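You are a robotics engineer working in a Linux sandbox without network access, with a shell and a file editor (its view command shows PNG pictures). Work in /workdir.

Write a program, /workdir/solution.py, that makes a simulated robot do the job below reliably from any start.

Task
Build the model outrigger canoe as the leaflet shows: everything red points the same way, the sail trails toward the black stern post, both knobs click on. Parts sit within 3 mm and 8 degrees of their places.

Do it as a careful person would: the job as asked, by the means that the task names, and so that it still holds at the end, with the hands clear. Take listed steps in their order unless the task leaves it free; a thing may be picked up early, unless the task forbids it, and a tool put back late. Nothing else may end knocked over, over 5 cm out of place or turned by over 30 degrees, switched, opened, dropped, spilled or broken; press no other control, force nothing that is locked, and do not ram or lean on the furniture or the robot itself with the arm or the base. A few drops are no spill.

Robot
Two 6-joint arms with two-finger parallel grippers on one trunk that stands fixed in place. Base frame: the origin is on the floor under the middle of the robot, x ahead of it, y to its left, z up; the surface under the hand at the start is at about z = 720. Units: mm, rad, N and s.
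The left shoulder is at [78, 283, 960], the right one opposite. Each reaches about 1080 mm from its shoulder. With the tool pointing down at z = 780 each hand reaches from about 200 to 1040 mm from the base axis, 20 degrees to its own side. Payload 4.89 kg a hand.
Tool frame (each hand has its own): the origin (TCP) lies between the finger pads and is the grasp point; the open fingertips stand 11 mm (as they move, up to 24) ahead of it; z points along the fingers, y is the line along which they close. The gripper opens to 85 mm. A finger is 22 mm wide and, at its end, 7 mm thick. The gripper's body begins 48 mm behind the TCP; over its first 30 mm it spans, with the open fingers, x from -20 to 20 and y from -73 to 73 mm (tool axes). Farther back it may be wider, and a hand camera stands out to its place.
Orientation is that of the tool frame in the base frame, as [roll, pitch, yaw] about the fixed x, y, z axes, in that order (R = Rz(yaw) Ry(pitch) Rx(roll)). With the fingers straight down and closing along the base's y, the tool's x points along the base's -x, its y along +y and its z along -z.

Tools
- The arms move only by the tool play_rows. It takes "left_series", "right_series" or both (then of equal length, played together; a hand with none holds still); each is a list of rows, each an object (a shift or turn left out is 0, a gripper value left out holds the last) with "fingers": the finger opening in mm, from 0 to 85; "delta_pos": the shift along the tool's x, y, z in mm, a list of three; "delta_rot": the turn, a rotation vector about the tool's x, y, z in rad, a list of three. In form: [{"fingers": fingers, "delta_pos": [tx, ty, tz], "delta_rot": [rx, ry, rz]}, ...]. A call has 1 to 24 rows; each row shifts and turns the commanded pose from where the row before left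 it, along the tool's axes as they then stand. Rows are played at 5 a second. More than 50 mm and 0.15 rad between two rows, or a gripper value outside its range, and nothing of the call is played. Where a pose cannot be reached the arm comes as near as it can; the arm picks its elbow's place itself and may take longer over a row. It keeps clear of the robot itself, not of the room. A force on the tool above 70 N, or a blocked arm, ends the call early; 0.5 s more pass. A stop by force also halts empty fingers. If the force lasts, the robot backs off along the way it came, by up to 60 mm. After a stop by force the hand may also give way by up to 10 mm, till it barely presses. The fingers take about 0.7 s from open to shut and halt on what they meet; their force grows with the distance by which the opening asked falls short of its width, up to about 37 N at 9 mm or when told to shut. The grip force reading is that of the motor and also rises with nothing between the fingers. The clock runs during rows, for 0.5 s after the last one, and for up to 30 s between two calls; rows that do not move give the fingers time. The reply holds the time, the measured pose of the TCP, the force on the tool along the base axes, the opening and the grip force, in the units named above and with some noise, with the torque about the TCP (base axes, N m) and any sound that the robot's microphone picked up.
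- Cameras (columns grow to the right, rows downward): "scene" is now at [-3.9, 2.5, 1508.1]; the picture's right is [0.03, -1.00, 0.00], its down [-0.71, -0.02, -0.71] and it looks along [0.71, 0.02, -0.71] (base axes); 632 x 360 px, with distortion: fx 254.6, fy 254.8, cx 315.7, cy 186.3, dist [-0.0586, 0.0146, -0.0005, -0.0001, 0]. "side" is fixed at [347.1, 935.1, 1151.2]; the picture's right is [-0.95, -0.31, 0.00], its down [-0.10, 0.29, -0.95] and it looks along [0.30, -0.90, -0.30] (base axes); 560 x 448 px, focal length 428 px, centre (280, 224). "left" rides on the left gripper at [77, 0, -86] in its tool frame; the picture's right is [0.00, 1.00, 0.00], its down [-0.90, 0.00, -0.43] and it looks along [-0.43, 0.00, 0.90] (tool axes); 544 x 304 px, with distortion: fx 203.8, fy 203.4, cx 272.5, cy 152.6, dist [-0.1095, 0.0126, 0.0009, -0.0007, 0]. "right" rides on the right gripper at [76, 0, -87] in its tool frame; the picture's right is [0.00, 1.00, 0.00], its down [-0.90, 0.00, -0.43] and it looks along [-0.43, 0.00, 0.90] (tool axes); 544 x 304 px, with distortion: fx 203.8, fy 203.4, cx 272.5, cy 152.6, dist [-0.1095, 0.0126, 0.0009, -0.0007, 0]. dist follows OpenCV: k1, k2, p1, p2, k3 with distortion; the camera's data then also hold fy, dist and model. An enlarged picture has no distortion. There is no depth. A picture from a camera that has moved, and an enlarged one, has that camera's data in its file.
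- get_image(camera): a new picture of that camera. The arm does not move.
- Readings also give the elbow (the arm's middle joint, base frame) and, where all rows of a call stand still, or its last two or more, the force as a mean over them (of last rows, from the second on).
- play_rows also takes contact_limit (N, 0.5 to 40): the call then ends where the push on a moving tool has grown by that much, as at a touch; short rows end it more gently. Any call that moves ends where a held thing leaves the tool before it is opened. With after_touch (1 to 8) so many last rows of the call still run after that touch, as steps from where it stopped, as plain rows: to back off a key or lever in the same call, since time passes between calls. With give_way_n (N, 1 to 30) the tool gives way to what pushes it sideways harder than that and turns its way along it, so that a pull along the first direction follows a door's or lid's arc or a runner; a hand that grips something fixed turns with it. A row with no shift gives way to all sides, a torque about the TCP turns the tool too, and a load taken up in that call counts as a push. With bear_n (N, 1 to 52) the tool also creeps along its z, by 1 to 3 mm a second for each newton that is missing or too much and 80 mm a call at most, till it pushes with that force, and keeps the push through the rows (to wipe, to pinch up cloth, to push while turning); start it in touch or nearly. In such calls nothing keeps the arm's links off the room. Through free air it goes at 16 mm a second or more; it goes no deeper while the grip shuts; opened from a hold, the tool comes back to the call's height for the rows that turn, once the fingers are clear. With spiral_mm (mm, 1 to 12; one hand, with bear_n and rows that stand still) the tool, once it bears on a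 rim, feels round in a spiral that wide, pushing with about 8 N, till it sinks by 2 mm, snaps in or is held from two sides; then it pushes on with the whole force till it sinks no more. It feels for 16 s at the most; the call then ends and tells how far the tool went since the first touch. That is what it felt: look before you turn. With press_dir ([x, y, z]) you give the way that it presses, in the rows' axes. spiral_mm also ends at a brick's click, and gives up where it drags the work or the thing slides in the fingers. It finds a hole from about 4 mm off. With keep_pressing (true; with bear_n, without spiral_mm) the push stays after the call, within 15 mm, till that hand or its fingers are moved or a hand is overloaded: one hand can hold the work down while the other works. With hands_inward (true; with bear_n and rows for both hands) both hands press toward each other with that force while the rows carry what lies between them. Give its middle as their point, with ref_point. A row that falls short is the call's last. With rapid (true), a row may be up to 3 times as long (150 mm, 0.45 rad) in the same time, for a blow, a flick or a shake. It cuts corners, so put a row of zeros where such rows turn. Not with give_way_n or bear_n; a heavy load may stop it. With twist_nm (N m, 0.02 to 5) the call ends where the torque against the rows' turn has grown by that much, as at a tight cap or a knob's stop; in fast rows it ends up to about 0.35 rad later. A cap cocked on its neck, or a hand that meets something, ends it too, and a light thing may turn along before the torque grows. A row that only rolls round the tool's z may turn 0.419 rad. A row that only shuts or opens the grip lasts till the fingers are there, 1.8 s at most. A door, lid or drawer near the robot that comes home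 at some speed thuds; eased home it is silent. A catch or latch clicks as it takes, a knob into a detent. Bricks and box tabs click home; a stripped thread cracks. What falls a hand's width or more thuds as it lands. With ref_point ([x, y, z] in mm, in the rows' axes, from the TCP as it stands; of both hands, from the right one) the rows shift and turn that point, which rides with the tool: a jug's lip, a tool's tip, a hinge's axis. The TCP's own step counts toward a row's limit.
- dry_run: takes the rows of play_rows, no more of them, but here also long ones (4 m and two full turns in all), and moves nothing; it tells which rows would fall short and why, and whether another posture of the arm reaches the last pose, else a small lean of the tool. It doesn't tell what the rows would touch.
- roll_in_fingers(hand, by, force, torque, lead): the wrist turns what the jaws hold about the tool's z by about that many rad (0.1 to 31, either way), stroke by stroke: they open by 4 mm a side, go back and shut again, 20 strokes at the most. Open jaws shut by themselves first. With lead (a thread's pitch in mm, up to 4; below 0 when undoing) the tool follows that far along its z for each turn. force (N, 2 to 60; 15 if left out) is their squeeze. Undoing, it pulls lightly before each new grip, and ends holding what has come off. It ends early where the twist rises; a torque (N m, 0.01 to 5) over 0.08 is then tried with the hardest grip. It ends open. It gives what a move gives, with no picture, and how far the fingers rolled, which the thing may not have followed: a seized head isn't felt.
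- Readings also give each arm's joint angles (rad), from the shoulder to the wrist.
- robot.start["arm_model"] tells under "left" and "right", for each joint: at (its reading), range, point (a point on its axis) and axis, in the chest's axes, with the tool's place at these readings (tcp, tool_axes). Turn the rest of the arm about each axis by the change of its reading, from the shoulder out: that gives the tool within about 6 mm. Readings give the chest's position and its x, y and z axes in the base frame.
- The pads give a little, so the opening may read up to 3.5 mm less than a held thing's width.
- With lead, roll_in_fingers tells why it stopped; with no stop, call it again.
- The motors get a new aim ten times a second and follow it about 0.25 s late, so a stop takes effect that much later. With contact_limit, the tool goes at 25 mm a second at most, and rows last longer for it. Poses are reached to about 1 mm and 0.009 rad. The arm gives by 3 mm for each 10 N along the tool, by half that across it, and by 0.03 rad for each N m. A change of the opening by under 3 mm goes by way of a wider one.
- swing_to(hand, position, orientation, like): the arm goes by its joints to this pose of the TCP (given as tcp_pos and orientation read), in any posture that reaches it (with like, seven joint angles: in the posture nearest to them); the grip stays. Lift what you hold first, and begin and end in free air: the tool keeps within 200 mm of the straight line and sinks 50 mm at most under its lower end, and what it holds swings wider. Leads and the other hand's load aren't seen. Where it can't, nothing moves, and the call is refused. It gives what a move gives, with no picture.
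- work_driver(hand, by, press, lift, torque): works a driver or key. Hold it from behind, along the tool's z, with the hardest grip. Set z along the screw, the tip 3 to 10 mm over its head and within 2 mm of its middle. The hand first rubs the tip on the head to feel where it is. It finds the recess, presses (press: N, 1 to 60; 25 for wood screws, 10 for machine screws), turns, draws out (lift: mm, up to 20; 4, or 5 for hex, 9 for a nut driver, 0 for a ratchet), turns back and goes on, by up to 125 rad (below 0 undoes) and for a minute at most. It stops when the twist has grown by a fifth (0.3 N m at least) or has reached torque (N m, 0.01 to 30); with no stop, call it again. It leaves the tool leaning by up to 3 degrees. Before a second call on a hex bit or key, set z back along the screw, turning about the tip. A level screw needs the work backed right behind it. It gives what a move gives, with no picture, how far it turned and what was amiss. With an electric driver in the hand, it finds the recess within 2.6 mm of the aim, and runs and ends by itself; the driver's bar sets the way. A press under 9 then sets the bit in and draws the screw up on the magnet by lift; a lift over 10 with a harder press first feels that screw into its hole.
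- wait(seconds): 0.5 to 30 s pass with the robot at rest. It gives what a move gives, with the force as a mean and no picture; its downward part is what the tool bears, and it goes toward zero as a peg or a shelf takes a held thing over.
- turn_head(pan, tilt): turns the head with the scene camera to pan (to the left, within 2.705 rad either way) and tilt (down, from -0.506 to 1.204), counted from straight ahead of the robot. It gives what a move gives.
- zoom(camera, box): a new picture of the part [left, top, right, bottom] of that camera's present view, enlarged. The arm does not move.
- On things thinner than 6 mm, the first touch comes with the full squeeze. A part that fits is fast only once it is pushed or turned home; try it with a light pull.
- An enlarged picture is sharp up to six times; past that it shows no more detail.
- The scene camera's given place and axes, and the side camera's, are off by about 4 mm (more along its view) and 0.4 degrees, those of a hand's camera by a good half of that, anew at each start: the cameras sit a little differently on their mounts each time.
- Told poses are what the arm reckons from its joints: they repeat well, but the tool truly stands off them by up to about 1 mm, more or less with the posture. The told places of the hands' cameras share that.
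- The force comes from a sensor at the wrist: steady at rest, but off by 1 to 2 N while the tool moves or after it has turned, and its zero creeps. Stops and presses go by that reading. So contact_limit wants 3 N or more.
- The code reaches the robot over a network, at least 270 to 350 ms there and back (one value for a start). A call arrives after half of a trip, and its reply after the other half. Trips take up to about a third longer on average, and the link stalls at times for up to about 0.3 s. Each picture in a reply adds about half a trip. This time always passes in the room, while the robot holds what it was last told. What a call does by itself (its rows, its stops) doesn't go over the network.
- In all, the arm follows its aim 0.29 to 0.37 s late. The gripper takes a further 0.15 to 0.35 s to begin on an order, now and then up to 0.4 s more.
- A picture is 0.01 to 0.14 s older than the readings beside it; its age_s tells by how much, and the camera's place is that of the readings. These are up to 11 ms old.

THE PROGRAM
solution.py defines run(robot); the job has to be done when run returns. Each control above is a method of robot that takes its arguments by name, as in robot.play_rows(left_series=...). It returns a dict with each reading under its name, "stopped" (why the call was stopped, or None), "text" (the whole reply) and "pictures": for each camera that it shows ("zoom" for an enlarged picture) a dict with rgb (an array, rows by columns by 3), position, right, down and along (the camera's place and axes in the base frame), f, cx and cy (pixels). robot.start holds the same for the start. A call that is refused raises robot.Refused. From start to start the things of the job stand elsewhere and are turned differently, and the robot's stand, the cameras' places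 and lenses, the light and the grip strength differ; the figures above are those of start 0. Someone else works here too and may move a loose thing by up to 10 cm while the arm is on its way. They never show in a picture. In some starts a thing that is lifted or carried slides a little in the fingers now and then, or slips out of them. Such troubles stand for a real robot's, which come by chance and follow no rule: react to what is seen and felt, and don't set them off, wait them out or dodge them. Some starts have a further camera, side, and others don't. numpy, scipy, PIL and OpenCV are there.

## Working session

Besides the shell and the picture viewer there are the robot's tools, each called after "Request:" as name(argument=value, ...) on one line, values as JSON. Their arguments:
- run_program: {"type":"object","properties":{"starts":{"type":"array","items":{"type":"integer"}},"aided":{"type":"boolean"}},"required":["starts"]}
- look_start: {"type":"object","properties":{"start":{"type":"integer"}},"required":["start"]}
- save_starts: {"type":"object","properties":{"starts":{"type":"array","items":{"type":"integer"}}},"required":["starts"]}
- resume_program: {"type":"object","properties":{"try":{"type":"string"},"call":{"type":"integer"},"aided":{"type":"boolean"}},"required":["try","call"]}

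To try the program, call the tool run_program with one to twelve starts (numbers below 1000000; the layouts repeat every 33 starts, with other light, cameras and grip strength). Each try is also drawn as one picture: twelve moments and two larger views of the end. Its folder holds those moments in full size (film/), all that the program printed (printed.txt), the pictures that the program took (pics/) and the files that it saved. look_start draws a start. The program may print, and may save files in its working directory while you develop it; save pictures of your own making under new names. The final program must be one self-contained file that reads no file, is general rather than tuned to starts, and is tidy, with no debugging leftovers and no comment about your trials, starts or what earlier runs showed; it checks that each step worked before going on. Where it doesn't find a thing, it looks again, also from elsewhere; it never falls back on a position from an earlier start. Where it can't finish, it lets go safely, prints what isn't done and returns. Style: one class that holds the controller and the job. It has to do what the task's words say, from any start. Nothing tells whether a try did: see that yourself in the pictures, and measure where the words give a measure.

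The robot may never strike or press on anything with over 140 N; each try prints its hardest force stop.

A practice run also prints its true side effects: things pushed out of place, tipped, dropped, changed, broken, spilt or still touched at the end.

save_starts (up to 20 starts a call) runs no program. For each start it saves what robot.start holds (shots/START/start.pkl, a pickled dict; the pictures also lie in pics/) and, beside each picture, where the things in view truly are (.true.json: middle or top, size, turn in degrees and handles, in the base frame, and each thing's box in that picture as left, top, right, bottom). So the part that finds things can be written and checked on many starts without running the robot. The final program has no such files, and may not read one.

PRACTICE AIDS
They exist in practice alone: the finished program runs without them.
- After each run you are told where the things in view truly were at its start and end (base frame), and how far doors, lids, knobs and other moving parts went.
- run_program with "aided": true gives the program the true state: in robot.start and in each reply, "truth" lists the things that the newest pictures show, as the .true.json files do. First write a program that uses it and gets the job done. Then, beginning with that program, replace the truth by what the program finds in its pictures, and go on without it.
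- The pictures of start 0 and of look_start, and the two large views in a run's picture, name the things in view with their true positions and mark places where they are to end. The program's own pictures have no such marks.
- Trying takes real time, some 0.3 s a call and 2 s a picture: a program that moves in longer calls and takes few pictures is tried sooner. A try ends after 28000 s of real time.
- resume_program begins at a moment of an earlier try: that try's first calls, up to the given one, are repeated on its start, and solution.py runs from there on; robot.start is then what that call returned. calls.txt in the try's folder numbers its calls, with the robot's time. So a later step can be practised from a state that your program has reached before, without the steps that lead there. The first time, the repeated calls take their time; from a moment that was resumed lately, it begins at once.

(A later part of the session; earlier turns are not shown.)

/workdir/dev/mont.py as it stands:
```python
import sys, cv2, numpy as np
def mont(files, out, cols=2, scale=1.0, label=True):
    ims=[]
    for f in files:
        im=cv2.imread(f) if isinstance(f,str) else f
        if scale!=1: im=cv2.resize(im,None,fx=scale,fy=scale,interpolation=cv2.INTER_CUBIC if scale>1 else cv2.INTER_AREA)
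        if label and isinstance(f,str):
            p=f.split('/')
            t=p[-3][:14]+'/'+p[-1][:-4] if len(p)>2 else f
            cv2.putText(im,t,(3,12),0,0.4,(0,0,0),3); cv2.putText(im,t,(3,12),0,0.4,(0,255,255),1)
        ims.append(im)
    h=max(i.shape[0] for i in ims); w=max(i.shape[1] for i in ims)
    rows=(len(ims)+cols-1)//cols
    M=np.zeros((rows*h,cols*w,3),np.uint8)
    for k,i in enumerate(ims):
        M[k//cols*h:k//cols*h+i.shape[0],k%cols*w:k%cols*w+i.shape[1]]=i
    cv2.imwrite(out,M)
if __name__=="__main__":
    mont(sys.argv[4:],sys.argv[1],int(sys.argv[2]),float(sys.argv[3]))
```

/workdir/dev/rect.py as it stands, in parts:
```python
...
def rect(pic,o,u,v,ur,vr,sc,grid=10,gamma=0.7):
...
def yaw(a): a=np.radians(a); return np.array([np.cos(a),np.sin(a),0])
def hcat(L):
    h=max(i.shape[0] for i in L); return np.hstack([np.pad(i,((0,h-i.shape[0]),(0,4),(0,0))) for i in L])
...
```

Request:
run_program(starts=[1,9,10,12,14,19], aided=true)

```text
start 1: the program ran to its end; ended at 47 s after 33 calls; force stops 0; side effects: none; picture: runs/007_start1/film.png
truly, at the start (base frame, mm): outrigger float middle [931.0, -310.0, 731.0], turned -158.0 degrees; boom middle [625.0, -165.0, 725.0], turned 100.0 degrees; strut middle [611.0, -46.0, 743.0], turned 175.0 degrees; boom middle [639.0, -286.0, 725.0], turned 105.0 degrees; canoe seat middle [750.0, -176.0, 724.0], turned -141.0 degrees; prow board middle [534.0, 316.0, 726.0], turned 42.0 degrees; stern post middle [816.0, 354.0, 779.0], turned -81.0 degrees; mast middle [705.0, 352.0, 777.0], turned -81.0 degrees; sail middle [873.0, 382.0, 855.0], turned -81.0 degrees; boom knob middle [816.0, -206.0, 728.0], turned 84.0 degrees; boom knob middle [870.0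, -22.0, 728.0], turned 68.0 degrees; parts block middle [765.0, 361.0, 746.0], turned -81.0 degrees; green coral middle [659.0, -417.0, 749.0], turned -90.0 degrees; canoe hull middle [735.0, 70.0, 764.0], turned -90.0 degrees; purple coral middle [713.0, -418.0, 757.0], turned -90.0 degrees; pink coral middle [659.0, -473.0, 753.0], turned -90.0 degrees
truly, at the end (base frame, mm): outrigger float middle [931.0, -310.0, 731.0], turned -158.0 degrees; strut middle [884.0, 123.0, 743.0], turned -130.0 degrees; boom middle [625.0, -165.0, 725.0], turned 100.0 degrees; strut middle [611.0, -46.0, 743.0], turned 175.0 degrees; boom middle [639.0, -286.0, 725.0], turned 105.0 degrees; canoe seat middle [750.0, -176.0, 724.0], turned -141.0 degrees; prow board middle [534.0, 316.0, 726.0], turned 42.0 degrees; stern post middle [816.0, 354.0, 779.0], turned -81.0 degrees; mast middle [705.0, 352.0, 777.0], turned -81.0 degrees; sail middle [873.0, 382.0, 855.0], turned -81.0 degrees; boom knob middle [816.0, -206.0, 728.0], turned 84.0 degrees; boom knob middle [870.0, -22.0, 728.0], turned 68.0 degrees; ballast weight middle [640.0, -565.0, 728.0], turned -90.0 degrees; pink coral middle [659.0, -473.0, 753.0], turned -90.0 degrees; yellow coral middle [713.0, -473.0, 761.0], turned -40.0 degrees; green coral middle [659.0, -417.0, 749.0], turned -90.0 degrees

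start 9: the program ran to its end; ended at 49 s after 34 calls; force stops 0; side effects: none; picture: runs/007_start9/film.png
truly, at the start (base frame, mm): outrigger float middle [685.0, -350.0, 731.0], turned -6.0 degrees; strut middle [550.0, 265.0, 743.0], turned -97.0 degrees; boom middle [620.0, -199.0, 725.0], turned 90.0 degrees; strut middle [910.0, 255.0, 743.0], turned 144.0 degrees; boom middle [651.0, -290.0, 725.0], turned -89.0 degrees; canoe seat middle [780.0, -264.0, 724.0], turned 175.0 degrees; prow board middle [493.0, 419.0, 726.0], turned 39.0 degrees; stern post middle [756.0, 352.0, 779.0], turned -97.0 degrees; mast middle [648.0, 380.0, 777.0], turned -97.0 degrees; sail middle [817.0, 364.0, 855.0], turned -96.0 degrees; boom knob middle [914.0, -271.0, 728.0], turned 152.0 degrees; boom knob middle [727.0, -227.0, 728.0], turned 27.0 degrees; parts block middle [708.0, 373.0, 746.0], turned -97.0 degrees; canoe hull middle [685.0, 20.0, 764.0], turned -90.0 degrees
truly, at the end (base frame, mm): outrigger float middle [685.0, -350.0, 731.0], turned -6.0 degrees; strut middle [550.0, 265.0, 743.0], turned -97.0 degrees; boom middle [620.0, -199.0, 725.0], turned 90.0 degrees; strut middle [910.0, 255.0, 743.0], turned 144.0 degrees; boom middle [651.0, -290.0, 725.0], turned -89.0 degrees; canoe seat middle [780.0, -264.0, 724.0], turned 175.0 degrees; prow board middle [493.0, 419.0, 726.0], turned 39.0 degrees; stern post middle [756.0, 352.0, 779.0], turned -97.0 degrees; mast middle [648.0, 380.0, 777.0], turned -97.0 degrees; sail middle [817.0, 364.0, 855.0], turned -96.0 degrees; boom knob middle [914.0, -271.0, 728.0], turned 152.0 degrees; boom knob middle [727.0, -227.0, 728.0], turned 27.0 degrees; ballast weight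 middle [590.0, -615.0, 728.0], turned -90.0 degrees; pink coral middle [609.0, -523.0, 753.0], turned -90.0 degrees; yellow coral middle [663.0, -523.0, 761.0], turned -40.0 degrees; green coral middle [609.0, -467.0, 749.0], turned -90.0 degrees

start 10: the program ran to its end; ended at 48 s after 34 calls; force stops 0; side effects: none; picture: runs/007_start10/film.png
truly, at the start (base frame, mm): outrigger float middle [572.0, -428.0, 731.0], turned 9.0 degrees; strut middle [559.0, 267.0, 743.0], turned 109.0 degrees; boom middle [699.0, -301.0, 725.0], turned -88.0 degrees; strut middle [517.0, 185.0, 743.0], turned -65.0 degrees; boom middle [564.0, -251.0, 725.0], turned -87.0 degrees; canoe seat middle [522.0, -151.0, 724.0], turned 81.0 degrees; prow board middle [480.0, 260.0, 726.0], turned -5.0 degrees; stern post middle [814.0, 319.0, 779.0], turned -83.0 degrees; mast middle [703.0, 322.0, 777.0], turned -83.0 degrees; sail middle [872.0, 344.0, 855.0], turned -83.0 degrees; boom knob middle [843.0, -438.0, 728.0], turned 135.0 degrees; boom knob middle [833.0, -208.0, 728.0], turned -96.0 degrees; canoe hull middle [685.0, -30.0, 764.0], turned -90.0 degrees; parts block middle [763.0, 329.0, 746.0], turned -83.0 degrees
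truly, at the end (base frame, mm): outrigger float middle [572.0, -428.0, 731.0], turned 9.0 degrees; strut middle [559.0, 267.0, 743.0], turned 109.0 degrees; boom middle [699.0, -301.0, 725.0], turned -88.0 degrees; strut middle [517.0, 185.0, 743.0], turned -65.0 degrees; boom middle [564.0, -251.0, 725.0], turned -87.0 degrees; canoe seat middle [522.0, -151.0, 724.0], turned 81.0 degrees; prow board middle [480.0, 260.0, 726.0], turned -5.0 degrees; stern post middle [814.0, 319.0, 779.0], turned -83.0 degrees; mast middle [703.0, 322.0, 777.0], turned -83.0 degrees; sail middle [872.0, 344.0, 855.0], turned -83.0 degrees; boom knob middle [843.0, -438.0, 728.0], turned 135.0 degrees; boom knob middle [833.0, -208.0, 728.0], turned -96.0 degrees; pink coral middle [609.0, -573.0, 753.0], turned -90.0 degrees; ballast weight middle [590.0, -665.0, 728.0], turned -90.0 degrees; green coral middle [609.0, -517.0, 749.0], turned -90.0 degrees; yellow coral middle [663.0, -573.0, 761.0], turned -40.0 degrees

start 12: the program ran to its end; ended at 48 s after 34 calls; force stops 0; side effects: none; picture: runs/007_start12/film.png
truly, at the start (base frame, mm): outrigger float middle [655.0, -419.0, 731.0], turned 169.0 degrees; strut middle [634.0, 399.0, 743.0], turned 114.0 degrees; boom middle [535.0, -190.0, 725.0], turned -124.0 degrees; strut middle [843.0, 227.0, 743.0], turned 120.0 degrees; boom middle [940.0, -355.0, 725.0], turned 17.0 degrees; canoe seat middle [876.0, -355.0, 724.0], turned -172.0 degrees; prow board middle [773.0, 212.0, 726.0], turned 10.0 degrees; stern post middle [682.0, 279.0, 779.0], turned -88.0 degrees; mast middle [571.0, 289.0, 777.0], turned -88.0 degrees; sail middle [741.0, 300.0, 855.0], turned -88.0 degrees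; boom knob middle [815.0, -288.0, 728.0], turned 63.0 degrees; boom knob middle [865.0, 6.0, 728.0], turned 32.0 degrees; parts block middle [631.0, 292.0, 746.0], turned -88.0 degrees; canoe hull middle [735.0, -30.0, 764.0], turned -90.0 degrees
truly, at the end (base frame, mm): outrigger float middle [655.0, -419.0, 731.0], turned 169.0 degrees; strut middle [634.0, 399.0, 743.0], turned 114.0 degrees; boom middle [535.0, -190.0, 725.0], turned -124.0 degrees; strut middle [843.0, 227.0, 743.0], turned 120.0 degrees; boom middle [940.0, -355.0, 725.0], turned 17.0 degrees; canoe seat middle [876.0, -355.0, 724.0], turned -172.0 degrees; prow board middle [773.0, 212.0, 726.0], turned 10.0 degrees; stern post middle [682.0, 279.0, 779.0], turned -88.0 degrees; mast middle [571.0, 289.0, 777.0], turned -88.0 degrees; sail middle [741.0, 300.0, 855.0], turned -88.0 degrees; boom knob middle [815.0, -288.0, 728.0], turned 63.0 degrees; boom knob middle [865.0, 6.0, 728.0], turned 32.0 degrees; pink coral middle [659.0, -573.0, 753.0], turned -90.0 degrees; ballast weight middle [640.0, -665.0, 728.0], turned -90.0 degrees; green coral middle [659.0, -517.0, 749.0], turned -90.0 degrees; yellow coral middle [713.0, -573.0, 761.0], turned -40.0 degrees

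start 14: the program ran to its end; ended at 47 s after 34 calls; force stops 0; side effects: none; picture: runs/007_start14/film.png
truly, at the start (base frame, mm): outrigger float middle [748.0, -353.0, 731.0], turned -1.0 degrees; strut middle [593.0, 271.0, 727.0], turned -168.0 degrees; boom middle [813.0, -209.0, 725.0], turned -86.0 degrees; strut middle [658.0, 150.0, 743.0], turned -77.0 degrees; boom middle [869.0, -270.0, 725.0], turned 105.0 degrees; canoe seat middle [1041.0, -283.0, 724.0], turned -12.0 degrees; prow board middle [869.0, 294.0, 734.0], turned -149.0 degrees; stern post middle [746.0, 344.0, 779.0], turned -90.0 degrees; mast middle [636.0, 359.0, 777.0], turned -90.0 degrees; sail middle [806.0, 362.0, 855.0], turned -90.0 degrees; boom knob middle [975.0, -358.0, 728.0], turned -109.0 degrees; boom knob middle [653.0, -423.0, 728.0], turned -10.0 degrees; parts block middle [696.0, 359.0, 746.0], turned -90.0 degrees; canoe hull middle [785.0, 20.0, 764.0], turned -90.0 degrees
truly, at the end (base frame, mm): outrigger float middle [748.0, -353.0, 731.0], turned -1.0 degrees; strut middle [593.0, 271.0, 727.0], turned -168.0 degrees; boom middle [813.0, -209.0, 725.0], turned -86.0 degrees; strut middle [658.0, 150.0, 743.0], turned -77.0 degrees; boom middle [869.0, -270.0, 725.0], turned 105.0 degrees; canoe seat middle [1041.0, -283.0, 724.0], turned -12.0 degrees; prow board middle [869.0, 294.0, 734.0], turned -149.0 degrees; stern post middle [746.0, 344.0, 779.0], turned -90.0 degrees; mast middle [636.0, 359.0, 777.0], turned -90.0 degrees; sail middle [806.0, 362.0, 855.0], turned -90.0 degrees; boom knob middle [975.0, -358.0, 728.0], turned -109.0 degrees; boom knob middle [653.0, -423.0, 728.0], turned -10.0 degrees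; ballast weight middle [690.0, -615.0, 728.0], turned -90.0 degrees; pink coral middle [709.0, -523.0, 753.0], turned -90.0 degrees; green coral middle [709.0, -467.0, 749.0], turned -90.0 degrees; yellow coral middle [763.0, -523.0, 761.0], turned -40.0 degrees

start 19: the program ran to its end; ended at 45 s after 34 calls; force stops 0; side effects: none; picture: runs/007_start19/film.png
truly, at the start (base frame, mm): outrigger float middle [856.0, -253.0, 731.0], turned -5.0 degrees; strut middle [651.0, 432.0, 743.0], turned 74.0 degrees; boom middle [723.0, -173.0, 725.0], turned -93.0 degrees; strut middle [1044.0, 383.0, 743.0], turned -155.0 degrees; boom middle [601.0, 0.0, 725.0], turned 11.0 degrees; canoe seat middle [851.0, -327.0, 724.0], turned -87.0 degrees; prow board middle [585.0, 268.0, 726.0], turned -7.0 degrees; stern post middle [890.0, 370.0, 779.0], turned -86.0 degrees; mast middle [779.0, 377.0, 777.0], turned -86.0 degrees; sail middle [948.0, 392.0, 855.0], turned -86.0 degrees; boom knob middle [965.0, -87.0, 728.0], turned -76.0 degrees; boom knob middle [834.0, -194.0, 728.0], turned 180.0 degrees; parts block middle [839.0, 381.0, 746.0], turned -86.0 degrees
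truly, at the end (base frame, mm): outrigger float middle [856.0, -253.0, 731.0], turned -5.0 degrees; strut middle [651.0, 432.0, 743.0], turned 74.0 degrees; boom middle [723.0, -173.0, 725.0], turned -93.0 degrees; strut middle [1044.0, 383.0, 743.0], turned -155.0 degrees; boom middle [601.0, 0.0, 725.0], turned 11.0 degrees; canoe seat middle [851.0, -327.0, 724.0], turned -87.0 degrees; prow board middle [585.0, 268.0, 726.0], turned -7.0 degrees; stern post middle [890.0, 370.0, 779.0], turned -86.0 degrees; mast middle [779.0, 377.0, 777.0], turned -86.0 degrees; sail middle [948.0, 392.0, 855.0], turned -86.0 degrees; boom knob middle [965.0, -87.0, 728.0], turned -76.0 degrees; boom knob middle [834.0, -194.0, 728.0], turned 180.0 degrees; ballast weight middle [740.0, -565.0, 728.0], turned -90.0 degrees; pink coral middle [759.0, -473.0, 753.0], turned -90.0 degrees; green coral middle [759.0, -417.0, 749.0], turned -90.0 degrees
```

```bash
cd /workdir; for s in 1 9 10 12 14 19; do cp runs/*_start$s/cap.pkl data/sv$s.pkl; done; python3 - <<'EOF'
import pickle,cv2,sys
sys.path.insert(0,'dev')
from mont import mont
ims=[]
for s in (1,10):
  for i,d in enumerate(pickle.load(open(f'data/sv{s}.pkl','rb'))):
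    im=cv2.resize(d['pic']['rgb'][:,:,::-1],(544,307)); cv2.putText(im,f"{i} {d['tag']}",(3,20),0,0.7,(255,0,255),2); ims.append(im)
mont(ims,'/tmp/m.png',6,0.6)
EOF
df -h /workdir | tail -1
```

```text
/dev/vda        252G  1.7G   80G   3% /
```

View /tmp/m.png

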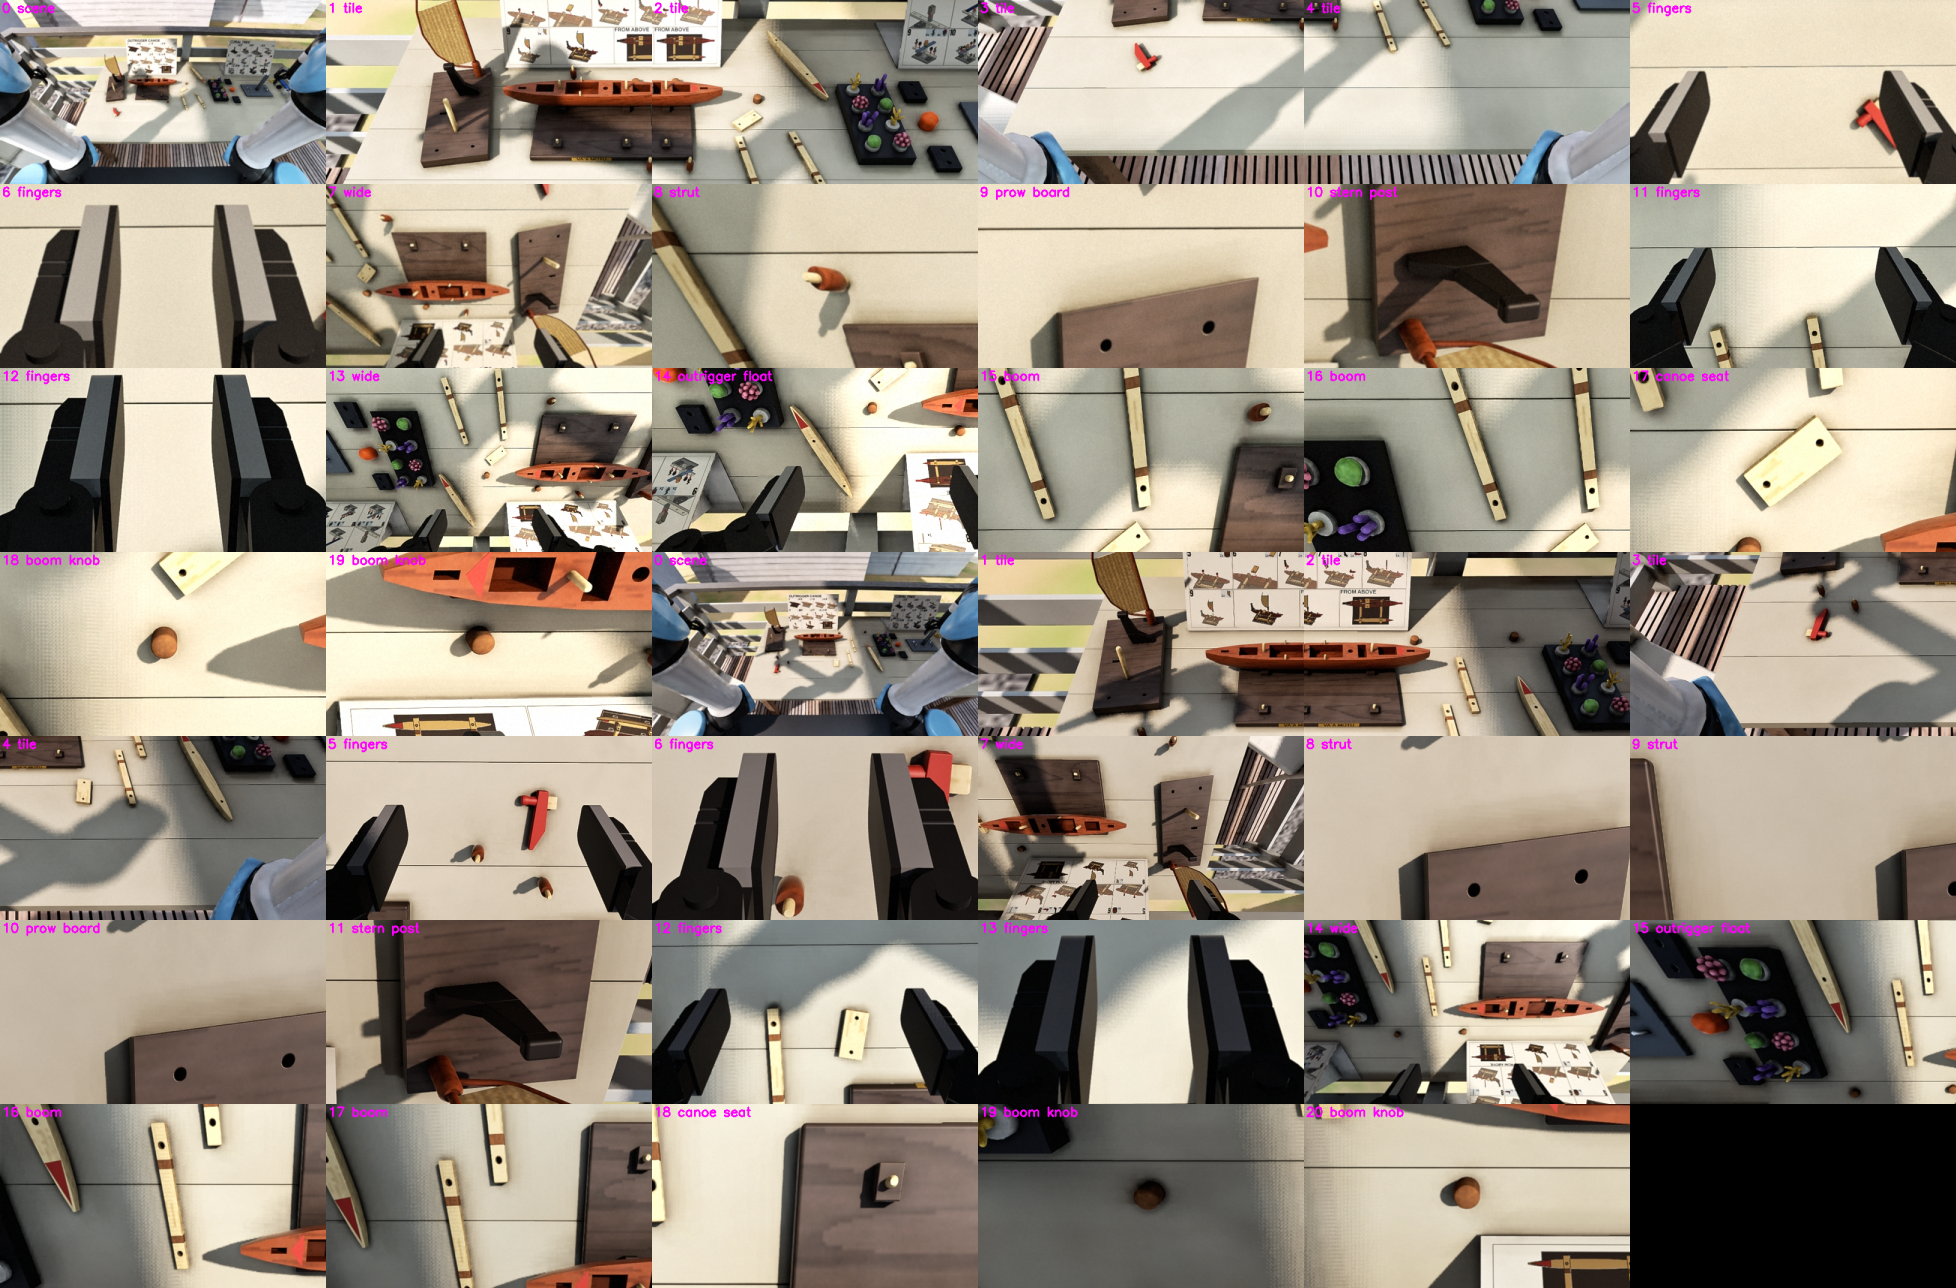

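```bash
cd /workdir; cat > /tmp/t.py <<'EOF'
exec(open('dev/rect.py').read())
import glob,json
seen={}
for f in glob.glob('data/sv*.pkl')+['data/cap17.pkl']:
    for d in pickle.load(open(f,'rb')):
        for t in d['truth'] or []:
            if t['name'] not in ('strut','boom','outrigger float','canoe seat','boom knob','prow board','mast','sail','stern post','parts block') and 'coral' not in t['name'][-5:]: seen.setdefault(t['name'],{})[(f[5:-4],tuple(t['centre']))]=(t['size'],t['yaw'],t['tilt'])
for k,v in seen.items(): print(k,list(v.values())[0][0],[(a[0],[int(x) for x in a[1]],b[1]) for a,b in v.items()][:7])
D=pickle.load(open('data/cap17c.pkl','rb')); P=[d['pic'] for d in D]
def ld(f):
    p=json.load(open(f+'.json')); p={k:np.array(v) if isinstance(v,list) else v for k,v in p.items()}; p['rgb']=cv2.imread(f+'.png')[:,:,::-1]; return p
p=ld('runs/001_start0/pics/001_zoom')
def ray(p,u,v,z):
    d=p['along']+p['right']*(u-p['cx'])/p['f']+p['down']*(v-p['cy'])/p['f']; return (p['position']+d*(z-p['position'][2])/d[2]).round()
print(ray(p,128,306,720),ray(p,495,320,720),ray(p,122,32,986),ray(p,512,43,986))
S=pickle.load(open('data/sv9.pkl','rb'))
A=hcat([rect(S[1]['pic'],(735,20,720),yaw(-90),yaw(0),(-650,100),(-200,600),.8,100),rect(S[2]['pic'],(735,20,720),yaw(-90),yaw(0),(0,800),(-200,600),.8,100),cv2.resize(S[0]['pic']['rgb'][:,:,::-1],None,fx=1.1,fy=1.1)])
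cv2.imwrite('/tmp/m.png',A)
EOF
python3 /tmp/t.py
```

```text
ballast weight [48.0, 60.0, 16.0] [('sv1', [640, -565, 728], -90.0), ('sv19', [740, -565, 728], -90.0), ('sv14', [690, -615, 728], -90.0), ('sv9', [590, -615, 728], -90.0), ('sv10', [590, -665, 728], -90.0), ('sv12', [640, -665, 728], -90.0)]
top knob [36.0, 36.0, 35.0] [('sv1', [740, -565, 737], -90.0)]
canoe hull [380.0, 190.0, 89.0] [('sv1', [735, 70, 764], -90.0), ('sv19', [835, 70, 764], -90.0), ('sv14', [785, 20, 764], -90.0), ('sv9', [685, 20, 764], -90.0), ('sv10', [685, -30, 764], -90.0), ('sv12', [735, -30, 764], -90.0), ('cap17', [685, 20, 764], -90.0)]
plug rack [110.0, 220.0, 24.0] [('sv1', [740, -445, 732], -90.0)]
leaflet [420.0, 193.0, 265.0] [('sv9', [934, -15, 853], -93.0), ('sv10', [967, 12, 853], -90.0), ('sv12', [1008, -21, 853], -93.0), ('cap17', [974, 35, 853], -89.0)]
[934. 301. 720.] [ 922. -123.  720.] [1073.  291.  986.] [1060. -125.  986.]
```

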